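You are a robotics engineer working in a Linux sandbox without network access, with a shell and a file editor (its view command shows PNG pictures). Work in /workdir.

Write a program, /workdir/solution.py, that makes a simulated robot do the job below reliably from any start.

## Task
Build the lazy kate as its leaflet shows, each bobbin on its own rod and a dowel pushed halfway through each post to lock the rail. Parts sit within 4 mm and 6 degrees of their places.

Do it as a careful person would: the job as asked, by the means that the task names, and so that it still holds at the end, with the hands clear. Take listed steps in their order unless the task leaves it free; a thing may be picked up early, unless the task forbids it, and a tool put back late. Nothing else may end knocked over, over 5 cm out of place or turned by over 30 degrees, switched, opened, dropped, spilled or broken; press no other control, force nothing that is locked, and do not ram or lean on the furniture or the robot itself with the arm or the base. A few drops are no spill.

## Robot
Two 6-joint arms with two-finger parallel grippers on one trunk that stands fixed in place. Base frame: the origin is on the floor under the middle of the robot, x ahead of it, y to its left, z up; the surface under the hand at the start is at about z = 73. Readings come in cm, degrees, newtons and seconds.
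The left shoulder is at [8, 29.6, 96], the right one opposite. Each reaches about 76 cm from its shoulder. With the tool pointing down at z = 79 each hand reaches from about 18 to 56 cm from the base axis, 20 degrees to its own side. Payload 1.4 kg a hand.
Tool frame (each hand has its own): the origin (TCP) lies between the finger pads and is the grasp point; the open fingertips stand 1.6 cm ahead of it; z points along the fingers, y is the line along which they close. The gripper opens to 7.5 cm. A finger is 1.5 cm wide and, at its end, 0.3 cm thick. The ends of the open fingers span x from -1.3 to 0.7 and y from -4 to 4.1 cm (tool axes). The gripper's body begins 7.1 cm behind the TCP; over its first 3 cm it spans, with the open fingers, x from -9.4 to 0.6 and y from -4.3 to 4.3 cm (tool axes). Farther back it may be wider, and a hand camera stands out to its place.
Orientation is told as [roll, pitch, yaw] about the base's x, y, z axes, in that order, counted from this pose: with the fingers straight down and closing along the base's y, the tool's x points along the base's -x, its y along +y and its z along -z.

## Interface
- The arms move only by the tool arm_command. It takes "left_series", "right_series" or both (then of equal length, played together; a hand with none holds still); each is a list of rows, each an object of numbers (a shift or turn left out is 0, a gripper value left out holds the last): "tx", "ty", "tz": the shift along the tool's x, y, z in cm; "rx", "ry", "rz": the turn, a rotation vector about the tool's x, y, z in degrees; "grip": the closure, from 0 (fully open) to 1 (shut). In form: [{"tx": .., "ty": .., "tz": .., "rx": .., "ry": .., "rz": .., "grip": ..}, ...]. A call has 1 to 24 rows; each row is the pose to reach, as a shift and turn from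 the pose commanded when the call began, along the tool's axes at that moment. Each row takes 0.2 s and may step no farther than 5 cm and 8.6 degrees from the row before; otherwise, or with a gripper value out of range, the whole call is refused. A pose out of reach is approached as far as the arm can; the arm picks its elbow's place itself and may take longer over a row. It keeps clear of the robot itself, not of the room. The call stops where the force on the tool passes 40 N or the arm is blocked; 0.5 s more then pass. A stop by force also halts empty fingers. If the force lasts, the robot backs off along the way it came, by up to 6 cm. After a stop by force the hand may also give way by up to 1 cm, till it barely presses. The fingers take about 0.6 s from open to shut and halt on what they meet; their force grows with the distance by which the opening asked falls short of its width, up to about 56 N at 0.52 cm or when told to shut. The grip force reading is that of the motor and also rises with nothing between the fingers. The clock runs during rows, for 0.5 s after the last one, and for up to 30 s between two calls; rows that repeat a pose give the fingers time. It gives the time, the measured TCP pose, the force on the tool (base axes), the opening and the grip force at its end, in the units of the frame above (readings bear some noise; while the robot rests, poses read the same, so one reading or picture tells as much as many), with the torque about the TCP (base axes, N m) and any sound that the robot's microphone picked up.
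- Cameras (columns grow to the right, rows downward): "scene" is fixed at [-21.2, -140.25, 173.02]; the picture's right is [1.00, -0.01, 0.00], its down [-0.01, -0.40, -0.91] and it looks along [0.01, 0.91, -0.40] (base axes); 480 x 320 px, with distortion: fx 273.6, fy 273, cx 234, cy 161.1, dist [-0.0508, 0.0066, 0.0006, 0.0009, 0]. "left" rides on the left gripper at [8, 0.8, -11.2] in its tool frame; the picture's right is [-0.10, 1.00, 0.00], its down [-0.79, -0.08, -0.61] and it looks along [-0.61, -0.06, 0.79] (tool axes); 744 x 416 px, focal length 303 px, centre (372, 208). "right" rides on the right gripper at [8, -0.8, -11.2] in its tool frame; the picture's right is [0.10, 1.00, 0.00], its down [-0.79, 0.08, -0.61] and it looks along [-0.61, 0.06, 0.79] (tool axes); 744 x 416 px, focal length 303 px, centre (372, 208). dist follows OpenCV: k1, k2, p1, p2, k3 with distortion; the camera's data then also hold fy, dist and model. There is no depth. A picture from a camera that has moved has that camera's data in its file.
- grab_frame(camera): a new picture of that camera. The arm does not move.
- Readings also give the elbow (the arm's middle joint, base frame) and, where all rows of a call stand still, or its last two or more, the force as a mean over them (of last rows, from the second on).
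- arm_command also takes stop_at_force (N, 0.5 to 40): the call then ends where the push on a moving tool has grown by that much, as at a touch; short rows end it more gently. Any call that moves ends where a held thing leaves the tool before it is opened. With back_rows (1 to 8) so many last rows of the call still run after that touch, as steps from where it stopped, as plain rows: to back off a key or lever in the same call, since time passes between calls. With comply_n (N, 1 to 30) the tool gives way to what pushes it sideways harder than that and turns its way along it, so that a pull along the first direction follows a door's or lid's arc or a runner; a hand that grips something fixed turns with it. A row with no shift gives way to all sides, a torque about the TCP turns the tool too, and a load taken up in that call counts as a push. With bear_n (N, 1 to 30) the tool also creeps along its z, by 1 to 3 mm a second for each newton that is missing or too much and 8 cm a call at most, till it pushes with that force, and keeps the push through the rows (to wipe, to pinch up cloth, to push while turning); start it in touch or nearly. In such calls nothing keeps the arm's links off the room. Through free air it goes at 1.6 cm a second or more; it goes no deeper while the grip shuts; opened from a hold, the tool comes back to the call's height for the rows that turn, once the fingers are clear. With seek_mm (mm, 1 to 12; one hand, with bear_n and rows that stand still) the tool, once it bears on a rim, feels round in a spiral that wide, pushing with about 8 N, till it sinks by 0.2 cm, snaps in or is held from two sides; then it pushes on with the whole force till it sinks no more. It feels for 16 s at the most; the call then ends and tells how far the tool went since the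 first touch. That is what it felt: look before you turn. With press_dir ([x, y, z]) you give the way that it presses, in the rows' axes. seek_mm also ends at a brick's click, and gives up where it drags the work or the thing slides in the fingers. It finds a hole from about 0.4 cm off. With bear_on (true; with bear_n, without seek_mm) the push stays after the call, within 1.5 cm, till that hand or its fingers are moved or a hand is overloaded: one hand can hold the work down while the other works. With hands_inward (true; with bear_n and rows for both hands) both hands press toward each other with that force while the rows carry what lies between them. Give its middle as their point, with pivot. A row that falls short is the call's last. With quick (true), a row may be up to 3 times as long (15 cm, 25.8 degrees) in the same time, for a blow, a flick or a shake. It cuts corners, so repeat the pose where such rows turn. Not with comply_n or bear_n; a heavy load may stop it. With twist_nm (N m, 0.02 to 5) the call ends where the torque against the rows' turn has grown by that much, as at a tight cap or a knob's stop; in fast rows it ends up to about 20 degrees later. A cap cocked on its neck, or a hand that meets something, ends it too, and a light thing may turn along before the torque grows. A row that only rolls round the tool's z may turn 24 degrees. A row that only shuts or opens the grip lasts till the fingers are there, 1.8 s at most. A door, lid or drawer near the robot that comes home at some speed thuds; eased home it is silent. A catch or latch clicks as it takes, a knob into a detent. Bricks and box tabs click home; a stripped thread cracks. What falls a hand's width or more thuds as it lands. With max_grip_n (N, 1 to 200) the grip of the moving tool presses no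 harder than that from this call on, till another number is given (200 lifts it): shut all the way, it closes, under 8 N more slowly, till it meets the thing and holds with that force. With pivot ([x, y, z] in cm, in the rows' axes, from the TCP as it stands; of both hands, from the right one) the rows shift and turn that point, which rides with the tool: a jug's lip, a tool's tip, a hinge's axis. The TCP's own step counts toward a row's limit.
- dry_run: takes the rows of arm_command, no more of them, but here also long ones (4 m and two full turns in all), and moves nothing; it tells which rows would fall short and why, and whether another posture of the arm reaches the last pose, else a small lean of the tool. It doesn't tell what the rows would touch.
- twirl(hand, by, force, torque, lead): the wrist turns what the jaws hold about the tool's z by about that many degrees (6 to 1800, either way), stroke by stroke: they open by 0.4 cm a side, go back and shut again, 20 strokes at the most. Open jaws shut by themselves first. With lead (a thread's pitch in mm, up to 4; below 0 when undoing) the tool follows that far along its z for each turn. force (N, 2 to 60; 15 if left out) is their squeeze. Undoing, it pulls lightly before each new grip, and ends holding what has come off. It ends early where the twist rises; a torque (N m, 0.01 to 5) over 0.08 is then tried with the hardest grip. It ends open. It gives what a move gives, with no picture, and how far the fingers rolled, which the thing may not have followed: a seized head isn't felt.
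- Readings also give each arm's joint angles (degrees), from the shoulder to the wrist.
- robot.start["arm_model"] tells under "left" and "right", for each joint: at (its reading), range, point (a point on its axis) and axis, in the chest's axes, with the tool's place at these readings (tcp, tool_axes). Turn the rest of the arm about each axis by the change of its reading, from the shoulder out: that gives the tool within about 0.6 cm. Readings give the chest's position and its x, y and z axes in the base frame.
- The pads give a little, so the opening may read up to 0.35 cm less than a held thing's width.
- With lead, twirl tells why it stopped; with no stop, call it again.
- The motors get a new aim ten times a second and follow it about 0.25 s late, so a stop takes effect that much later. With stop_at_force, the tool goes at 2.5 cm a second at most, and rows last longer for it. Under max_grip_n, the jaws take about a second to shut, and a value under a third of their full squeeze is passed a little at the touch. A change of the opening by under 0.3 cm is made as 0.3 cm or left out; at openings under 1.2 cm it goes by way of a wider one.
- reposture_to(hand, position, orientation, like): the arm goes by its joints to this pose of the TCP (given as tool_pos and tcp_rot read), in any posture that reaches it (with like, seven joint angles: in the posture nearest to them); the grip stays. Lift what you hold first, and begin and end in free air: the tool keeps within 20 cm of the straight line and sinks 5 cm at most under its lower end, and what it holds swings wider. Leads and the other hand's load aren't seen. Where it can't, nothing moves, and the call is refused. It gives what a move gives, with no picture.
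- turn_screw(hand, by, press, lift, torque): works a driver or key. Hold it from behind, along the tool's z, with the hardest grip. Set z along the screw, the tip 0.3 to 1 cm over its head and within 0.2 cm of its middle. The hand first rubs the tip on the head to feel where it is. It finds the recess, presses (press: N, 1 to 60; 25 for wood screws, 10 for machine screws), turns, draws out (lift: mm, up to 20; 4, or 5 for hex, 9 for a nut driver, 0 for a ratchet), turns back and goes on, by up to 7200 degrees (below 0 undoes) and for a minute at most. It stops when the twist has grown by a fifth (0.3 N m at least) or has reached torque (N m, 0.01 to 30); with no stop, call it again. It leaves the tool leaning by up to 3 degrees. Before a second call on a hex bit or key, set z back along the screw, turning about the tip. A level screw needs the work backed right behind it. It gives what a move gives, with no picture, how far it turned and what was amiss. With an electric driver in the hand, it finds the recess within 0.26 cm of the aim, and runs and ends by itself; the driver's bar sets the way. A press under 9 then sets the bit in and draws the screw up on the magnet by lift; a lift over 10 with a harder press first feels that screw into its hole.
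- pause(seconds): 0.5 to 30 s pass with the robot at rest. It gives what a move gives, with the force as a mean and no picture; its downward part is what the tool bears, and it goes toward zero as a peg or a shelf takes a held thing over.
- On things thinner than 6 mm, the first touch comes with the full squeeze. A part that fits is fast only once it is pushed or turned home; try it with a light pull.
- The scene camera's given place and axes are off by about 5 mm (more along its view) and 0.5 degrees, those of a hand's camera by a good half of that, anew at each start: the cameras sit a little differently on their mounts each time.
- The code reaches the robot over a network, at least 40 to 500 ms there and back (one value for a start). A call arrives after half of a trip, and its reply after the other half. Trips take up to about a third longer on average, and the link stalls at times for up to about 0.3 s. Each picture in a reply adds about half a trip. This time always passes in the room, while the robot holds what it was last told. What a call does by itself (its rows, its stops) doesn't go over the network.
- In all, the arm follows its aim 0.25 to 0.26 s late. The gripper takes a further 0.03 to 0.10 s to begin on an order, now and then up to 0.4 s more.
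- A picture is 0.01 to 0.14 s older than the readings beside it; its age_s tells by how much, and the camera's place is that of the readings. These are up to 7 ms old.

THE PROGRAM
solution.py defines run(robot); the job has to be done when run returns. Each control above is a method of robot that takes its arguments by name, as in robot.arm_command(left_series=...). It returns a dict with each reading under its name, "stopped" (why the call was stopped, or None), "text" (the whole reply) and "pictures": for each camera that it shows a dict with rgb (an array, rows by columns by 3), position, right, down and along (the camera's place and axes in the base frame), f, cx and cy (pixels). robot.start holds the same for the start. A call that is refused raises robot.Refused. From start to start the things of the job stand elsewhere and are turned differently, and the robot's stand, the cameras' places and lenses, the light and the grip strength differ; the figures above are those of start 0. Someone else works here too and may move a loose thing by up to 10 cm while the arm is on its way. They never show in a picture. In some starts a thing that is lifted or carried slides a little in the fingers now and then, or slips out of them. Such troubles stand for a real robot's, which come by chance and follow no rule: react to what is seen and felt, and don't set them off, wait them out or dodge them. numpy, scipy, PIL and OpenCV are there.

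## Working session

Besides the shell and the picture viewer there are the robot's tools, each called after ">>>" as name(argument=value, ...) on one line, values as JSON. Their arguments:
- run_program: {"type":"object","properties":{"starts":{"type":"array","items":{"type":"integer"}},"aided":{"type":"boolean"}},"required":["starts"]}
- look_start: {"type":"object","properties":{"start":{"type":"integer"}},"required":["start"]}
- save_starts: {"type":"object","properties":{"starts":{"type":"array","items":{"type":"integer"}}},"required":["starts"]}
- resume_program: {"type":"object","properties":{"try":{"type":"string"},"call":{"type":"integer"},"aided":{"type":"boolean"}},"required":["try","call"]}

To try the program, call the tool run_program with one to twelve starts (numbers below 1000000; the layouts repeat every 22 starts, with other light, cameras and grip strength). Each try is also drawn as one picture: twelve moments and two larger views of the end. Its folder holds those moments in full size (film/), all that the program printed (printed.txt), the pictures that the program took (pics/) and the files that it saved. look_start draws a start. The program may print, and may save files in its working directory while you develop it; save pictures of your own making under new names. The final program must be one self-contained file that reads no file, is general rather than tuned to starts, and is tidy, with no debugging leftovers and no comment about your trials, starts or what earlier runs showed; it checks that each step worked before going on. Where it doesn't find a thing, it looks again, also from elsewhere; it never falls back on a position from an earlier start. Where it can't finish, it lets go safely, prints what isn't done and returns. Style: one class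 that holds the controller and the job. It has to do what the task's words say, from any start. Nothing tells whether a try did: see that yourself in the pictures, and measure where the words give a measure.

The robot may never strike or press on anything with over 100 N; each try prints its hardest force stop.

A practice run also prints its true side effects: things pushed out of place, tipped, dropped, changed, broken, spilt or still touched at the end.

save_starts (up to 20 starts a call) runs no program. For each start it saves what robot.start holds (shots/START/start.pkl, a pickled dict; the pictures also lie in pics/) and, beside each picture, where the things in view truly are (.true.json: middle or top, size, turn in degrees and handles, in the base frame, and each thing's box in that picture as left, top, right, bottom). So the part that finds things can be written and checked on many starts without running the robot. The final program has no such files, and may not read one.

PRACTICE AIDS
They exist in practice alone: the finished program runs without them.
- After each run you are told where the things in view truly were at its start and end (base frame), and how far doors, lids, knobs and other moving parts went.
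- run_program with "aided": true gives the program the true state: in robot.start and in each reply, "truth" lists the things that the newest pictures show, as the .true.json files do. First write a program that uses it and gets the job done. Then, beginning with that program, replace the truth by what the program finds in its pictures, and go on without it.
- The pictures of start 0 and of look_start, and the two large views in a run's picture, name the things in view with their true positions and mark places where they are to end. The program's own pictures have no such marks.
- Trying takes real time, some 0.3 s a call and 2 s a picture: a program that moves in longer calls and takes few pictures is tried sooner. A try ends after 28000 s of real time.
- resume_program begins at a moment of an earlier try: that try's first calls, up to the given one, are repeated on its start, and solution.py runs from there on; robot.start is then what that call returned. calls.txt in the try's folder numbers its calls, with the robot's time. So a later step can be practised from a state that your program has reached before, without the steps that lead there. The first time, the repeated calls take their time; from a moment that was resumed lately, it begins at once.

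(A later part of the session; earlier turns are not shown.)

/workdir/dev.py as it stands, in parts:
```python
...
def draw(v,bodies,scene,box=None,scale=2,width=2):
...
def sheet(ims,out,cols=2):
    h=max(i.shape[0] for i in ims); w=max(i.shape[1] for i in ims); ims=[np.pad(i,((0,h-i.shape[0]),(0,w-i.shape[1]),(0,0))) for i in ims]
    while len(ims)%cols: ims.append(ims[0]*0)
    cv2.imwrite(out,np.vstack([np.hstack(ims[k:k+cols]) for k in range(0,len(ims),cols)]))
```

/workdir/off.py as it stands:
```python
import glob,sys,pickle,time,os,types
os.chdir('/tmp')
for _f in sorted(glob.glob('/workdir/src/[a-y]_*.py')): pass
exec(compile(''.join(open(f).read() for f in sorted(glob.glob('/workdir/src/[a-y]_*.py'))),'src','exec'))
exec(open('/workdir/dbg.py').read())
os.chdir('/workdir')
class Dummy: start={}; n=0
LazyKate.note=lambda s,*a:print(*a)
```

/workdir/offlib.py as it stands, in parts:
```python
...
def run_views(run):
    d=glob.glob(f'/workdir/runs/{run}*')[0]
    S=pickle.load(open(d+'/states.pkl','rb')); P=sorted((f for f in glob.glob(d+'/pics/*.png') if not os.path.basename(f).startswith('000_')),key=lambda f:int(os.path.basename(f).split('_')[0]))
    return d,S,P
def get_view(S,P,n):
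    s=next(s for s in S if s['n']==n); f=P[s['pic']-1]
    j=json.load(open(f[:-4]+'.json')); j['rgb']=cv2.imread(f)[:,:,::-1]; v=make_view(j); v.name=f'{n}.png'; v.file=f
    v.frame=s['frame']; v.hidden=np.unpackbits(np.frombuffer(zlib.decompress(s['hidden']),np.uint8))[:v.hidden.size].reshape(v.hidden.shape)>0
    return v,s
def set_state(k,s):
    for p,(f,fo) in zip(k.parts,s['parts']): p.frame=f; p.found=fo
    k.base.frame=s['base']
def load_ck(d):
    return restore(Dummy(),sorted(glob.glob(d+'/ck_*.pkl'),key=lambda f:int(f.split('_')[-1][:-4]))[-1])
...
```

```bash
cd /workdir && W=175 ./lg 022_start2 | grep -vE "miss|ERR" | sed -E 's/ \| host est[^t]*true/ | host/' | cut -c1-170 | sed -n '45,200p'
```

```text
[163] STEP washer ck_163.pkl t=237.4 cpu=21
[163] PLAN washer left 6.1 grip [-0.21  0.37  1.16] toolz [ 0.21 -0.37 -0.91] drop 5 stop None
[172] PLAN washer left 2.0 grip [-0.25  0.43  1.07] toolz [ 0.21 -0.35 -0.91] drop 5 stop None
[178] OFF height=14.28 aside=0.18 angle=1.24 est [ 0.58 -6.61 16.9 ] true [ 0.5 -6.4 17. ] tilt 1 | host [ 1.  -6.8  8. ] tilt 3 doubt 0.041
[181] OFF height=13.52 aside=0.15 angle=0.07 est [ 0.61 -6.65 16.17] true [ 0.5 -6.4 16.2] tilt 1 | host [ 1.  -6.8  8. ] tilt 3 doubt 0.043
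[184] OFF height=13.77 aside=0.06 angle=0.08 est [ 0.72 -6.62 16.41] true [ 0.6 -6.4 16.5] tilt 1 | host [ 1.  -6.8  8. ] tilt 3 doubt 0.040
[187] OFF height=12.18 aside=0.09 angle=0.49 est [ 0.69 -6.56 14.8 ] true [ 0.7 -6.4 14.8] tilt 1 | host [ 1.  -6.8  8. ] tilt 3 doubt 0.053
[190] OFF height=5.35 aside=0.05 angle=0.18 est [ 1.12 -6.84  8.  ] true [ 1.1 -6.7  8.1] tilt 1 | host [ 1.1 -6.8  8. ] tilt 2 doubt 0.066
[194] CONFIRM washer True height=-0.06 aside=0.03 angle=1.81 est [ 1.14 -7.02  2.58] true [ 1.1 -6.9  2.6] tilt 0 axial 0.02
[194] STEP washer ck_194.pkl t=287.2 cpu=26
[194] PLAN washer right 7.1 grip [-0.   -0.71  0.96] toolz [ 0.    0.71 -0.71] drop 3 stop None
[204] PLAN washer right 3.1 grip [ 0.   -0.71  0.97] toolz [-0.    0.7  -0.71] drop 3 stop None
[209] OFF height=15.19 aside=0.03 angle=0.86 est [ 1.23 -0.1  17.85] true [ 1.2 -0.1 17.8] tilt 0 | host [1.2 0.  8. ] tilt 0 doubt 0.016
[212] OFF height=13.72 aside=0.13 angle=0.54 est [ 1.33 -0.16 16.38] true [ 1.3 -0.2 16.4] tilt 1 | host [1.2 0.  8. ] tilt 0 doubt 0.016
[215] OFF height=13.64 aside=0.15 angle=0.03 est [ 1.24 -0.2  16.3 ] true [ 1.2 -0.2 16.3] tilt 1 | host [1.2 0.  8. ] tilt 0 doubt 0.016
[218] OFF height=13.58 aside=0.07 angle=0.09 est [ 1.29 -0.01 16.24] true [ 1.3  0.  16.2] tilt 1 | host [1.2 0.  8. ] tilt 0 doubt 0.016
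[221] OFF height=12.13 aside=0.06 angle=0.05 est [ 1.27 -0.03 14.77] true [ 1.3  0.  14.8] tilt 1 | host [1.2 0.  8. ] tilt 0 doubt 0.020
[224] OFF height=2.86 aside=0.20 angle=0.41 est [ 1.15 -0.15  5.51] true [ 1.1 -0.1  5.5] tilt 1 | host [ 1.  -0.1  8. ] tilt 2 doubt 0.313
[228] CONFIRM washer True height=-0.14 aside=0.20 angle=0.88 est [ 1.38 -0.11  2.53] true [ 1.1 -0.1  2.6] tilt 0 axial 0.04
[228] STEP washer ck_228.pkl t=342.2 cpu=29
[228] PLAN washer left 6.7 grip [-0.25 -0.07  1.22] toolz [ 0.25  0.07 -0.97] drop 6 stop None
[237] PLAN washer left 2.2 grip [-0.13 -0.01  1.27] toolz [ 0.24  0.07 -0.97] drop 6 stop None
[243] OFF height=14.89 aside=0.39 angle=0.21 est [ 1.1   7.09 17.53] true [ 1.   7.2 17.5] tilt 1 | host [1.2 7.  8. ] tilt 0 doubt 0.111
[246] OFF height=14.92 aside=0.19 angle=0.26 est [ 1.11  7.11 17.55] true [ 1.   7.2 17.5] tilt 1 | host [1.2 7.  8. ] tilt 0 doubt 0.101
[249] OFF height=14.91 aside=0.22 angle=0.41 est [ 1.12  7.1  17.54] true [ 1.   7.2 17.5] tilt 1 | host [1.2 7.  8. ] tilt 0 doubt 0.084
[253] OFF height=13.83 aside=0.20 angle=0.32 est [ 1.44  7.21 16.5 ] true [ 1.4  7.3 16.5] tilt 1 | host [1.2 7.  8. ] tilt 0 doubt 0.099
[256] OFF height=13.58 aside=0.21 angle=0.18 est [ 1.23  7.35 16.25] true [ 1.1  7.4 16.2] tilt 1 | host [1.2 7.  8. ] tilt 0 doubt 0.097
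[259] OFF height=13.75 aside=0.19 angle=0.22 est [ 1.34  7.13 16.42] true [ 1.2  7.2 16.4] tilt 1 | host [1.2 7.  8. ] tilt 0 doubt 0.096
[262] OFF height=13.54 aside=0.10 angle=0.23 est [ 1.13  7.28 16.21] true [ 1.   7.3 16.2] tilt 1 | host [1.2 7.  8. ] tilt 0 doubt 0.088
[265] OFF height=12.21 aside=0.09 angle=0.43 est [ 1.14  7.33 14.87] true [ 1.1  7.3 14.8] tilt 1 | host [1.1 7.1 8. ] tilt 1 doubt 0.041
[268] OFF height=5.92 aside=0.17 angle=1.03 est [1.38 7.13 8.58] true [1.3 7.2 8.6] tilt 1 | host [1.3 7.1 8. ] tilt 1 doubt 0.085
[274] CONFIRM washer True height=-0.05 aside=0.08 angle=1.43 est [1.27 7.04 2.62] true [1.2 7.  2.6] tilt 0 axial 0.02
[274] STEP yellow bobbin ck_274.pkl t=414.0 cpu=37
[274] PLAN yellow bobbin right 8.3 grip [0.   0.   9.75] toolz [ 0.04  0.27 -0.96] drop 0.1 stop None
[284] PLAN yellow bobbin right 4.3 grip [-0.29 -0.01  9.57] toolz [ 0.04  0.27 -0.96] drop 0.1 stop None
[284] TROUBLE there is no free way for the left arm
[284] PLAN yellow bobbin right 4.3 grip [-0.29 -0.01  9.57] toolz [ 0.04  0.27 -0.96] drop 0.1 stop None
[286] TROUBLE the left arm did not arrive: None
[286] PLAN yellow bobbin right 4.3 grip [-0.29 -0.01  9.57] toolz [ 0.05  0.27 -0.96] drop 0.1 stop None
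[292] OFF height=14.79 aside=0.17 angle=1.25 est [ 0.99 -0.27 22.71] true [ 1.  -0.2 22.7] tilt 1 | host [ 1.  -0.1  8. ] tilt 2 doubt 0.197
[295] OFF height=14.78 aside=0.21 angle=1.12 est [ 1.   -0.28 22.69] true [ 1.  -0.2 22.7] tilt 1 | host [ 1.  -0.1  8. ] tilt 2 doubt 0.156
[298] OFF height=14.76 aside=0.22 angle=1.12 est [ 1.   -0.27 22.68] true [ 1.  -0.2 22.6] tilt 1 | host [ 1.  -0.1  8. ] tilt 2 doubt 0.141
[301] OFF height=13.17 aside=0.60 angle=0.50 est [ 0.84 -0.2  21.07] true [ 0.9 -0.1 21. ] tilt 1 | host [ 1.  -0.1  8. ] tilt 2 doubt 0.289
[304] OFF height=13.25 aside=0.21 angle=0.40 est [ 1.33  0.4  21.15] true [ 1.4  0.5 21.1] tilt 0 | host [ 1.  -0.1  8. ] tilt 2 doubt 0.289
[307] OFF height=13.19 aside=0.07 angle=0.20 est [ 1.1   0.36 21.09] true [ 1.1  0.4 21.1] tilt 0 | host [ 1.  -0.1  8. ] tilt 2 doubt 0.287
[310] OFF height=12.57 aside=0.48 angle=2.65 est [ 1.59  0.77 20.47] true [ 1.6  0.8 20.5] tilt 2 | host [1.3 0.1 8. ] tilt 2 doubt 0.478
[313] OFF height=13.41 aside=0.27 angle=2.24 est [ 1.05 -0.05 21.31] true [ 1.1  0.  21.3] tilt 3 | host [1.2 0.  8. ] tilt 0 doubt 0.300
[316] OFF height=13.40 aside=0.37 angle=2.29 est [ 1.07 -0.03 21.31] true [ 1.1  0.  21.3] tilt 3 | host [1.2 0.  8. ] tilt 0 doubt 0.309
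[318] OFF height=13.39 aside=0.30 angle=2.30 est [ 1.07 -0.02 21.31] true [ 1.1  0.  21.2] tilt 3 | host [1.2 0.  8. ] tilt 0 doubt 0.204
[321] OFF height=13.16 aside=0.38 angle=0.37 est [ 1.27  0.25 21.05] true [ 1.3  0.2 21. ] tilt 1 | host [1.2 0.  8. ] tilt 0 doubt 0.295
[324] OFF height=13.24 aside=0.08 angle=0.17 est [ 1.62  0.58 21.14] true [ 1.6  0.6 21.1] tilt 0 | host [1.2 0.  8. ] tilt 0 doubt 0.296
[327] OFF height=12.69 aside=0.74 angle=2.65 est [ 2.08  0.97 20.59] true [ 2.   0.9 20.5] tilt 2 | host [1.5 0.2 8. ] tilt 3 doubt 0.484
[330] OFF height=13.31 aside=0.31 angle=2.81 est [ 1.4  -0.07 21.21] true [ 1.4 -0.1 21.1] tilt 3 | host [1.2 0.  8. ] tilt 0 doubt 0.466
[332] OFF height=13.31 aside=0.44 angle=2.84 est [ 1.41 -0.07 21.2 ] true [ 1.4 -0.1 21.1] tilt 3 | host [1.2 0.  8. ] tilt 0 doubt 0.395
[334] OFF height=13.30 aside=0.53 angle=2.89 est [ 1.41 -0.07 21.19] true [ 1.4 -0.1 21.1] tilt 3 | host [1.2 0.  8. ] tilt 0 doubt 0.346
[337] OFF height=13.00 aside=0.03 angle=0.17 est [ 1.46  0.5  20.89] true [ 1.4  0.5 20.9] tilt 0 | host [1.2 0.  8. ] tilt 0 doubt 0.318
[340] OFF height=12.64 aside=0.51 angle=2.36 est [ 1.88  0.89 20.53] true [ 1.8  0.9 20.5] tilt 2 | host [1.5 0.2 8. ] tilt 3 doubt 0.481
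[343] OFF height=13.43 aside=0.21 angle=2.32 est [ 1.43  0.   21.33] true [ 1.4  0.  21.4] tilt 3 | host [1.2 0.  8. ] tilt 0 doubt 0.464
[345] OFF height=13.40 aside=0.18 angle=2.37 est [ 1.42 -0.   21.31] true [ 1.4  0.  21.4] tilt 3 | host [1.2 0.  8. ] tilt 0 doubt 0.300
[347] OFF height=13.39 aside=0.23 angle=2.40 est [ 1.43 -0.   21.3 ] true [ 1.4  0.  21.4] tilt 3 | host [1.2 0.  8. ] tilt 0 doubt 0.277
[350] OFF height=13.25 aside=0.21 angle=0.26 est [ 1.49  0.25 21.14] true [ 1.5  0.2 21.2] tilt 0 | host [1.2 0.  8. ] tilt 0 doubt 0.316
[353] OFF height=13.05 aside=0.15 angle=0.07 est [ 1.35  0.5  20.95] true [ 1.3  0.4 20.9] tilt 0 | host [1.2 0.  8. ] tilt 0 doubt 0.321
[356] OFF height=13.20 aside=0.05 angle=0.16 est [ 1.49  0.43 21.1 ] true [ 1.4  0.4 21.2] tilt 0 | host [1.2 0.  8. ] tilt 0 doubt 0.316
[360] OFF height=12.58 aside=0.65 angle=2.31 est [ 2.    0.88 20.48] true [ 1.9  0.8 20.5] tilt 2 | host [1.5 0.2 8. ] tilt 3 doubt 0.482
[363] OFF height=13.40 aside=0.18 angle=2.25 est [ 1.36  0.06 21.3 ] true [ 1.3  0.  21.4] tilt 3 | host [1.2 0.  8. ] tilt 0 doubt 0.464
[365] OFF height=13.40 aside=0.29 angle=2.20 est [ 1.36  0.07 21.3 ] true [ 1.3  0.  21.4] tilt 3 | host [1.2 0.  8. ] tilt 0 doubt 0.388
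[367] OFF height=13.39 aside=0.16 angle=2.18 est [ 1.37  0.08 21.3 ] true [ 1.3  0.  21.3] tilt 3 | host [1.2 0.  8. ] tilt 0 doubt 0.270
[370] OFF height=13.09 aside=0.28 angle=0.09 est [ 1.32  0.19 20.99] true [ 1.3  0.2 21.1] tilt 0 | host [1.2 0.  8. ] tilt 0 doubt 0.324
[373] OFF height=13.13 aside=0.05 angle=0.09 est [ 1.49  0.4  21.03] true [ 1.5  0.4 21.1] tilt 1 | host [1.2 0.  8. ] tilt 0 doubt 0.324
[377] OFF height=12.56 aside=0.57 angle=1.80 est [ 1.97  0.78 20.45] true [ 1.9  0.7 20.5] tilt 2 | host [1.4 0.2 8. ] tilt 3 doubt 0.477
[380] OFF height=13.48 aside=0.03 angle=2.06 est [ 1.32  0.07 21.39] true [ 1.3  0.  21.5] tilt 2 | host [1.2 0.  8. ] tilt 0 doubt 0.292
[382] OFF height=13.47 aside=0.09 angle=2.10 est [ 1.32  0.07 21.38] true [ 1.3  0.  21.4] tilt 2 | host [1.2 0.  8. ] tilt 0 doubt 0.280
[384] OFF height=13.46 aside=0.13 angle=2.11 est [ 1.32  0.06 21.37] true [ 1.3  0.  21.4] tilt 2 | host [1.2 0.  8. ] tilt 0 doubt 0.271
[387] OFF height=13.06 aside=0.14 angle=0.08 est [ 1.31  0.18 20.96] true [ 1.2  0.1 21. ] tilt 0 | host [1.2 0.  8. ] tilt 0 doubt 0.319
[390] OFF height=13.15 aside=0.08 angle=0.18 est [ 1.34  0.32 21.05] true [ 1.3  0.3 21.1] tilt 0 | host [1.2 0.  8. ] tilt 0 doubt 0.320
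[394] OFF height=12.56 aside=0.55 angle=2.00 est [ 1.92  0.75 20.46] true [ 1.8  0.7 20.5] tilt 2 | host [1.4 0.2 8. ] tilt 3 doubt 0.477
[395] TROUBLE the yellow bobbin does not go in
[395] PLAN yellow bobbin right 4.3 grip [-0.27 -0.03  9.52] toolz [ 0.91  0.27 -0.3 ] drop 0.1 stop None
[400] OFF height=14.57 aside=0.23 angle=0.21 est [ 1.49  0.05 22.49] true [ 1.4 -0.1 22.4] tilt 1 | host [1.2 0.  8. ] tilt 0 doubt 0.422
[403] OFF height=14.46 aside=0.26 angle=0.26 est [ 1.52  0.08 22.39] true [ 1.4  0.  22.3] tilt 1 | host [1.2 0.  8. ] tilt 0 doubt 0.350
[406] OFF height=14.43 aside=0.37 angle=0.39 est [ 1.53  0.02 22.36] true [ 1.4 -0.1 22.3] tilt 1 | host [1.2 0.  8. ] tilt 0 doubt 0.302
[409] OFF height=13.10 aside=0.15 angle=0.36 est [ 1.56  0.48 21.03] true [ 1.5  0.4 21. ] tilt 1 | host [1.2 0.  8. ] tilt 0 doubt 0.271
[412] OFF height=13.26 aside=0.11 angle=0.11 est [ 1.4   0.33 21.19] true [ 1.3  0.2 21.2] tilt 0 | host [1.2 0.  8. ] tilt 0 doubt 0.270
[415] OFF height=12.67 aside=0.66 angle=2.88 est [ 2.08  0.95 20.56] true [ 2.   0.8 20.5] tilt 2 | host [1.5 0.2 8. ] tilt 4 doubt 0.441
[418] OFF height=13.50 aside=0.26 angle=2.75 est [ 1.38 -0.05 21.42] true [ 1.3 -0.2 21.4] tilt 3 | host [1.2 0.  8. ] tilt 0 doubt 0.418
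[420] OFF height=13.49 aside=0.33 angle=2.82 est [ 1.38 -0.06 21.42] true [ 1.3 -0.2 21.4] tilt 3 | host [1.2 0.  8. ] tilt 0 doubt 0.341
[422] OFF height=13.48 aside=0.38 angle=2.93 est [ 1.38 -0.06 21.41] true [ 1.3 -0.2 21.4] tilt 3 | host [1.2 0.  8. ] tilt 0 doubt 0.295
[425] OFF height=13.04 aside=0.14 angle=0.24 est [ 1.43  0.22 20.97] true [ 1.4  0.1 20.9] tilt 0 | host [1.2 0.  8. ] tilt 0 doubt 0.266
[428] OFF height=13.03 aside=0.10 angle=0.12 est [ 1.4   0.48 20.96] true [ 1.3  0.3 20.9] tilt 0 | host [1.2 0.  8. ] tilt 0 doubt 0.265
[431] OFF height=11.72 aside=0.09 angle=0.22 est [ 1.42  0.45 19.62] true [ 1.4  0.3 19.6] tilt 0 | host [1.3 0.2 8. ] tilt 2 doubt 0.454
[434] OFF height=0.37 aside=0.02 angle=1.05 est [1.25 0.08 8.28] true [1.2 0.1 8.4] tilt 1 | host [1.2 0.1 8. ] tilt 1 doubt 0.454
[438] CONFIRM yellow bobbin True height=-0.07 aside=0.04 angle=0.25 est [1.17 0.04 7.83] true [1.2 0.1 7.9] tilt 0 axial 0.01
[438] STEP blue bobbin ck_438.pkl t=633.0 cpu=68
[438] PLAN blue bobbin right 9.4 grip [0.   0.   9.75] toolz [ 0.37  0.44 -0.82] drop 0.1 stop None
[447] PLAN blue bobbin right 4.6 grip [0.05 0.07 9.9 ] toolz [ 0.36  0.45 -0.82] drop 0.1 stop None
[452] OFF height=14.11 aside=0.36 angle=0.50 est [ 0.81 -6.4  22.  ] true [ 0.8 -6.3 22. ] tilt 1 | host [ 1.  -6.8  8. ] tilt 3 doubt 0.272
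[455] OFF height=14.10 aside=0.29 angle=0.53 est [ 0.79 -6.42 22.  ] true [ 0.8 -6.3 22. ] tilt 1 | host [ 1.  -6.8  8. ] tilt 3 doubt 0.038
[458] OFF height=13.24 aside=0.05 angle=0.35 est [ 0.66 -6.64 21.13] true [ 0.7 -6.5 21.1] tilt 0 | host [ 1.  -6.8  8. ] tilt 3 doubt 0.039
[461] OFF height=11.46 aside=0.08 angle=0.36 est [ 0.59 -6.69 19.35] true [ 0.6 -6.5 19.4] tilt 0 | host [ 1.  -6.8  8. ] tilt 3 doubt 0.569
[464] OFF height=0.16 aside=0.08 angle=0.96 est [ 1.3  -6.99  8.06] true [ 1.3 -6.8  8.1] tilt 1 | host [ 1.3 -6.8  8. ] tilt 2 doubt 0.087
[468] CONFIRM blue bobbin True height=-0.03 aside=0.08 angle=0.48 est [ 1.29 -7.05  7.87] true [ 1.3 -6.9  7.9] tilt 0 axial 0.01
[468] STEP red bobbin ck_468.pkl t=677.7 cpu=72
[468] PLAN red bobbin right 9.9 grip [0.   0.   9.75] toolz [ 0.56 -0.12 -0.82] drop 0.1 stop None
[477] PLAN red bobbin right 4.9 grip [ 0.18 -0.04  9.71] toolz [ 0.57 -0.12 -0.81] drop 0.1 stop None
[482] OFF height=13.98 aside=0.25 angle=0.60 est [ 1.1   6.88 21.88] true [ 1.1  7.  21.9] tilt 1 | host [1.2 7.  8. ] tilt 0 doubt 0.232
[485] OFF height=14.02 aside=0.10 angle=0.52 est [ 1.08  6.84 21.93] true [ 1.1  7.  21.9] tilt 1 | host [1.2 7.  8. ] tilt 0 doubt 0.042
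[488] OFF height=13.06 aside=0.13 angle=0.37 est [ 1.05  6.81 20.98] true [ 1.1  7.  21. ] tilt 0 | host [1.2 7.  8. ] tilt 0 doubt 0.043
[491] OFF height=11.57 aside=0.05 angle=0.13 est [ 1.22  6.9  19.47] true [ 1.3  7.  19.5] tilt 0 | host [1.2 7.  8. ] tilt 0 doubt 0.465
[494] OFF height=0.44 aside=0.10 angle=0.35 est [1.34 7.04 8.34] true [1.3 7.1 8.4] tilt 0 | host [1.3 7.1 8. ] tilt 1 doubt 0.139
[498] CONFIRM red bobbin True height=-0.08 aside=0.03 angle=0.57 est [1.18 7.02 7.83] true [1.2 7.  7.9] tilt 0 axial 0.01
[498] STEP rail ck_498.pkl t=725.3 cpu=75
[498] PLAN rail right 7.2 grip [-0.   -0.34  1.86] toolz [-0.07  0.29 -0.96] drop 0.0 stop None
[501] PLAN rail left 8.7 grip [0.   0.5  1.47] toolz [ 0.12 -0.45 -0.88] drop 0.0 stop None
[510] PLAN rail left 4.3 grip [-0.01  0.48  1.47] toolz [ 0.13 -0.44 -0.89] drop 0.0 stop None
[515] OFF height=5.08 aside=0.31 angle=0.66 est [ 1.25  0.03 19.29] true [ 1.2  0.  19.3] tilt 0 | host [  1.2 -12.8   8.8] tilt 0 doubt 0.141
[518] OFF height=5.11 aside=0.05 angle=0.78 est [ 1.22  0.02 19.29] true [ 1.2  0.  19.3] tilt 1 | host [  1.2 -12.8   8.8] tilt 0 doubt 0.035
[521] OFF height=3.84 aside=0.12 angle=0.16 est [ 1.33 -0.09 18.02] true [ 1.4  0.  18. ] tilt 0 | host [  1.2 -12.8   8.8] tilt 0 doubt 0.036
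[524] OFF height=2.58 aside=0.21 angle=0.77 est [ 1.28  0.01 16.78] true [ 1.3  0.  16.8] tilt 0 | host [  1.2 -12.8   8.8] tilt 0 doubt 0.170
[527] OFF height=0.03 aside=0.10 angle=0.13 est [ 1.28 -0.03 14.21] true [ 1.3  0.  14.2] tilt 0 | host [  1.3 -12.8   8.8] tilt 0 doubt 0.108
[531] CONFIRM rail True height=0.04 aside=0.06 angle=0.30 est [ 1.22 -0.04 14.23] true [ 1.3  0.  14.2] tilt 0 axial 0.01
[531] STEP dowel ck_531.pkl t=775.5 cpu=80
[531] PLAN dowel right 5.9 grip [1.4 0.  3.6] toolz [ 0.  0. -1.] drop 2.1 stop None
[540] PLAN dowel right 2.7 grip [ 1.33 -0.    3.73] toolz [-0.01  0.01 -1.  ] drop 2.1 stop None
[544] OFF height=5.71 aside=0.23 angle=0.80 est [ -4.49 -12.7   15.4 ] true [ -4.6 -12.7  15.5] tilt 21 | host [  1.2 -12.8   8.8] tilt 0 doubt
[547] OFF height=4.45 aside=0.08 angle=0.24 est [ -3.23 -12.88  15.22] true [ -3.3 -12.9  15.3] tilt 21 | host [  1.2 -12.8   8.8] tilt 0 doubt
[551] OFF height=3.07 aside=0.03 angle=0.64 est [ -1.87 -12.99  15.32] true [ -1.9 -13.   15.4] tilt 21 | host [  1.2 -12.9   8.8] tilt 1 doubt
[554] OFF height=2.28 aside=0.03 angle=0.33 est [ -0.98 -12.88  15.31] true [ -1.  -12.9  15.3] tilt 22 | host [  1.3 -12.8   8.8] tilt 0 doubt
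[558] CONFIRM dowel True height=2.24 aside=0.33 angle=2.62 est [ -1.03 -12.81  14.98] true [ -1.1 -12.8  15.1] tilt 22 axial 0.03
[558] PUSH right 5.0 toolz [ 0.17  0.   -0.98] height 2.24
[569] CONFIRM dowel True height=1.79 aside=0.37 angle=3.81 est [ -0.54 -13.05  15.08] true [ -0.6 -12.9  15.1] tilt 23 axial 0.03
[569] PUSH right 5.0 toolz [ 0.17  0.   -0.98] height 1.79
[576] CONFIRM dowel True height=0.14 aside=0.08 angle=3.72 est [  1.11 -12.92  15.24] true [  1.  -12.9  15.2] tilt 23 axial 0.03
[576] STEP dowel ck_576.pkl t=845.4 cpu=84
[576] PLAN dowel right 6.3 grip [1.4 0.  3.6] toolz [ 0.  0. -1.] drop 2.1 stop None
[585] TROUBLE no hand can get at the dowel
[585] TROUBLE no hand can get at the dowel
[585] TROUBLE no hand can get at the dowel
[585] TROUBLE no hand can get at the dowel
[585] TROUBLE no hand can get at the dowel
[585] TROUBLE no hand can get at the dowel
[585] TROUBLE no hand can get at the dowel
[585] TROUBLE no hand can get at the dowel
[585] TROUBLE no hand can get at the dowel
[585] TROUBLE no hand can get at the dowel
```

View /workdir/runs/022_start2/film.png

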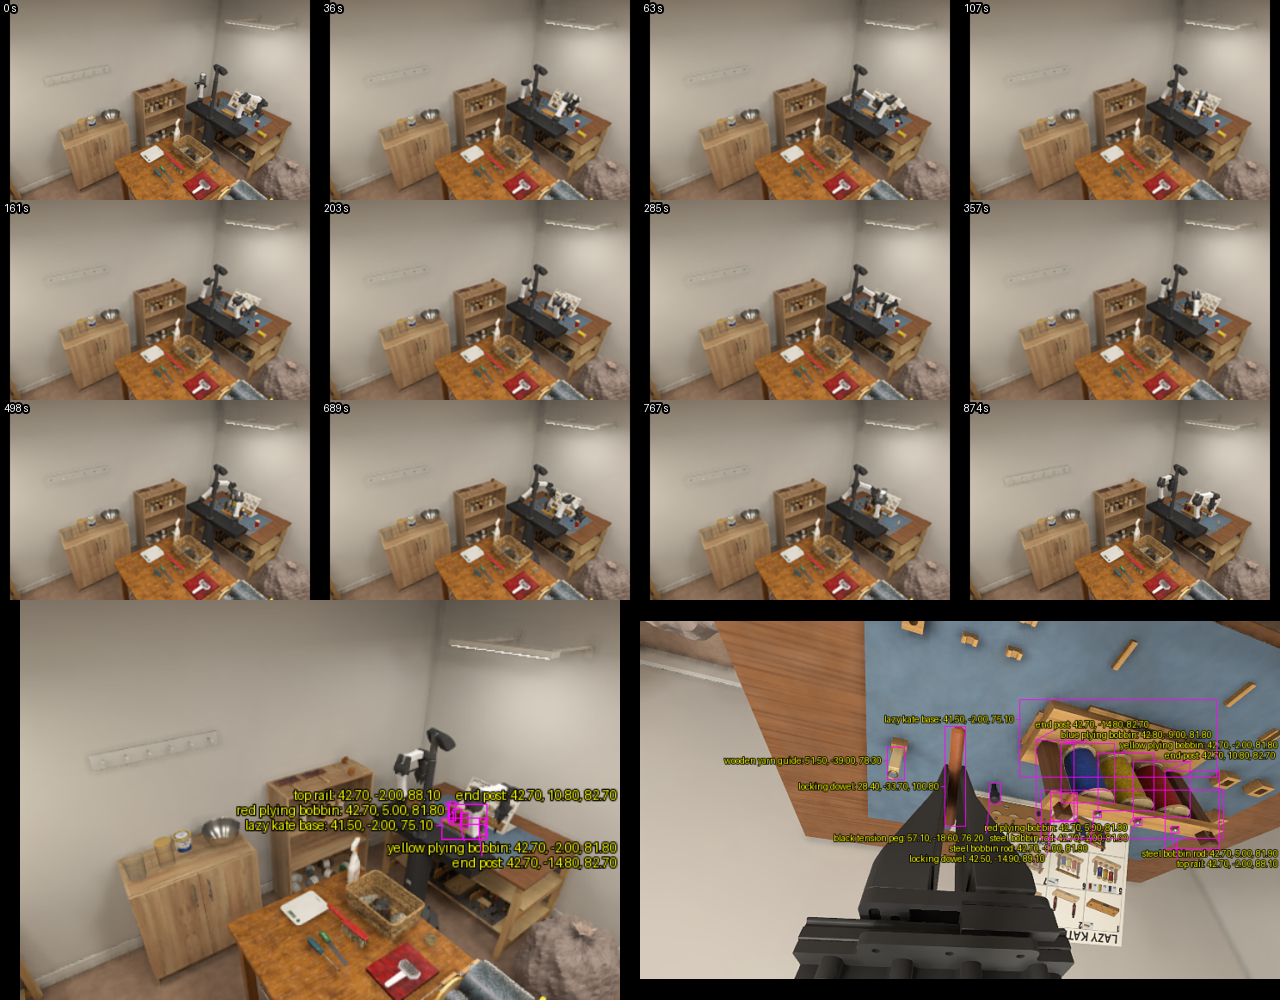

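```bash
cd /workdir && grep -E "^\[(28[3-9]|29[0-9]|30[0-4])\]" runs/022_start2/notes.txt | grep -v "held" | cut -c1-170; python - <<'E'
exec(open('/workdir/offlib.py').read())
d,S,P=run_views('022_start2'); k=load_ck(d); ims=[]
for n in (291,292,295,298,300,301):
    v,s=get_view(S,P,n); set_state(k,s)
    ims.append(draw(v,[k.parts[3]],k.scene,(0,0,744,416),1))
sheet(ims,'v/m.png',2)
E
```

```text
[283] t=431.6 right n=6  tool=[ -7.56 -56.33   4.33] F=[-1.1, -1.2, -2.1] gap=5.48 
[284] anchor right 0.0 0 [ 0.  0. -0.  0.  0.  0.]
[284] PLAN yellow bobbin right 4.3 grip [-0.29 -0.01  9.57] toolz [ 0.04  0.27 -0.96] drop 0.1 stop None
[284] TROUBLE there is no free way for the left arm
[284] PLAN yellow bobbin right 4.3 grip [-0.29 -0.01  9.57] toolz [ 0.04  0.27 -0.96] drop 0.1 stop None
[285] t=438.9 left n=24  tool=[-22.34  26.21  49.01] F=[0.3, 0.1, -3.0] gap=4.74 left hand out of reach, approached as far as the arm can: row 16 (row 16: the arm can't t
[286] t=440.3 left n=4  tool=[-18.48  27.55  45.97] F=[0.3, -1.5, 1.0] gap=4.74 
[286] TROUBLE the left arm did not arrive: None
[286] PLAN yellow bobbin right 4.3 grip [-0.29 -0.01  9.57] toolz [ 0.05  0.27 -0.96] drop 0.1 stop None
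[287] t=446.2 right n=24  tool=[  8.08 -14.53  27.68] F=[3.4, 2.0, 1.2] gap=5.48 
[288] t=448.9 right n=10  tool=[ 0.84 -0.03 27.79] F=[-0.5, -0.2, 0.3] gap=5.48 
[289] t=452.8 left n=16  tool=[11.12  8.08 20.85] F=[-8.2, 1.7, -2.0] gap=4.74 
[290] t=455.3 right n=9 {'stop_at_force': 15} tool=[ 1.04 -0.22 27.05] F=[0.1, -0.1, 0.7] gap=5.48 
[291] anchor right 0.0 0 [0. 0. 0. 0. 0. 0.]
[292] anchor left 0.96 139 [ 0.02  0.12  0.05 -0.06 -0.01  0.08]
[292] sight rod True 0.79 82 [-0.11 -0.07  0.02  0.32 -1.34 -0.02] 
[292] OFF height=14.79 aside=0.17 angle=1.25 est [ 0.99 -0.27 22.71] true [ 1.  -0.2 22.7] tilt 1 | host est [ 1.09 -0.07  8.02] true [ 1.  -0.1  8. ] tilt 2 doubt 0.197
[293] t=457.9 left n=3  tool=[11.41  7.93 21.43] F=[-5.6, 1.4, -1.7] gap=4.74 
[294] anchor right 0.0 0 [ 0.  0. -0.  0.  0.  0.]
[295] anchor left 0.94 137 [ 0.04  0.07  0.04 -0.03  0.02  0.02]
[295] sight rod True 0.81 159 [-0.09 -0.05  0.01  0.17 -1.27 -0.02] 
[295] OFF height=14.78 aside=0.21 angle=1.12 est [ 1.   -0.28 22.69] true [ 1.  -0.2 22.7] tilt 1 | host est [ 1.11 -0.05  8.01] true [ 1.  -0.1  8. ] tilt 2 doubt 0.156
[296] t=460.0 left n=3  tool=[11.1   7.97 20.88] F=[5.9, -1.1, 0.3] gap=4.74 
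[297] anchor right 0.0 0 [-0.  0.  0.  0.  0.  0.]
[298] anchor left 0.96 139 [ 0.01  0.08 -0.02  0.01  0.09  0.02]
[298] sight rod True 0.8 241 [-0.09 -0.04  0.02  0.13 -1.21 -0.01] 
[298] OFF height=14.76 aside=0.22 angle=1.12 est [ 1.   -0.27 22.68] true [ 1.  -0.2 22.6] tilt 1 | host est [ 1.11 -0.04  8.02] true [ 1.  -0.1  8. ] tilt 2 doubt 0.141
[299] t=463.5 right n=9 {'stop_at_force': 15} tool=[ 1.02 -0.1  25.56] F=[1.1, 1.4, -1.0] gap=5.48 
[300] anchor right 0.0 0 [0. 0. 0. 0. 0. 0.]
[301] anchor left 0.96 139 [ 0.01  0.08  0.02 -0.    0.04  0.02]
[301] sight rod True 0.79 302 [ 0.    0.14  0.   -1.37 -0.4   0.02] 
[301] OFF height=13.17 aside=0.60 angle=0.50 est [ 0.84 -0.2  21.07] true [ 0.9 -0.1 21. ] tilt 1 | host est [1.2  0.14 8.  ] true [ 1.  -0.1  8. ] tilt 2 doubt 0.289
[301] ERR [-0.5   0.29  0.  ]
[302] t=467.1 right n=9 {'stop_at_force': 15} tool=[ 1.49  0.46 25.58] F=[-0.6, -0.9, 0.6] gap=5.48 
[303] anchor right 0.0 0 [ 0. -0.  0.  0.  0.  0.]
[304] anchor left 0.96 138 [ 0.02  0.03  0.01 -0.02  0.01 -0.03]
[304] sight rod True 0.79 302 [ 0.    0.14  0.   -1.35 -0.42  0.02] 
[304] OFF height=13.25 aside=0.21 angle=0.40 est [ 1.33  0.4  21.15] true [ 1.4  0.5 21.1] tilt 0 | host est [1.2  0.14 8.  ] true [ 1.  -0.1  8. ] tilt 2 doubt 0.289
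[304] ERR [ 0.05 -0.17  0.  ]
```

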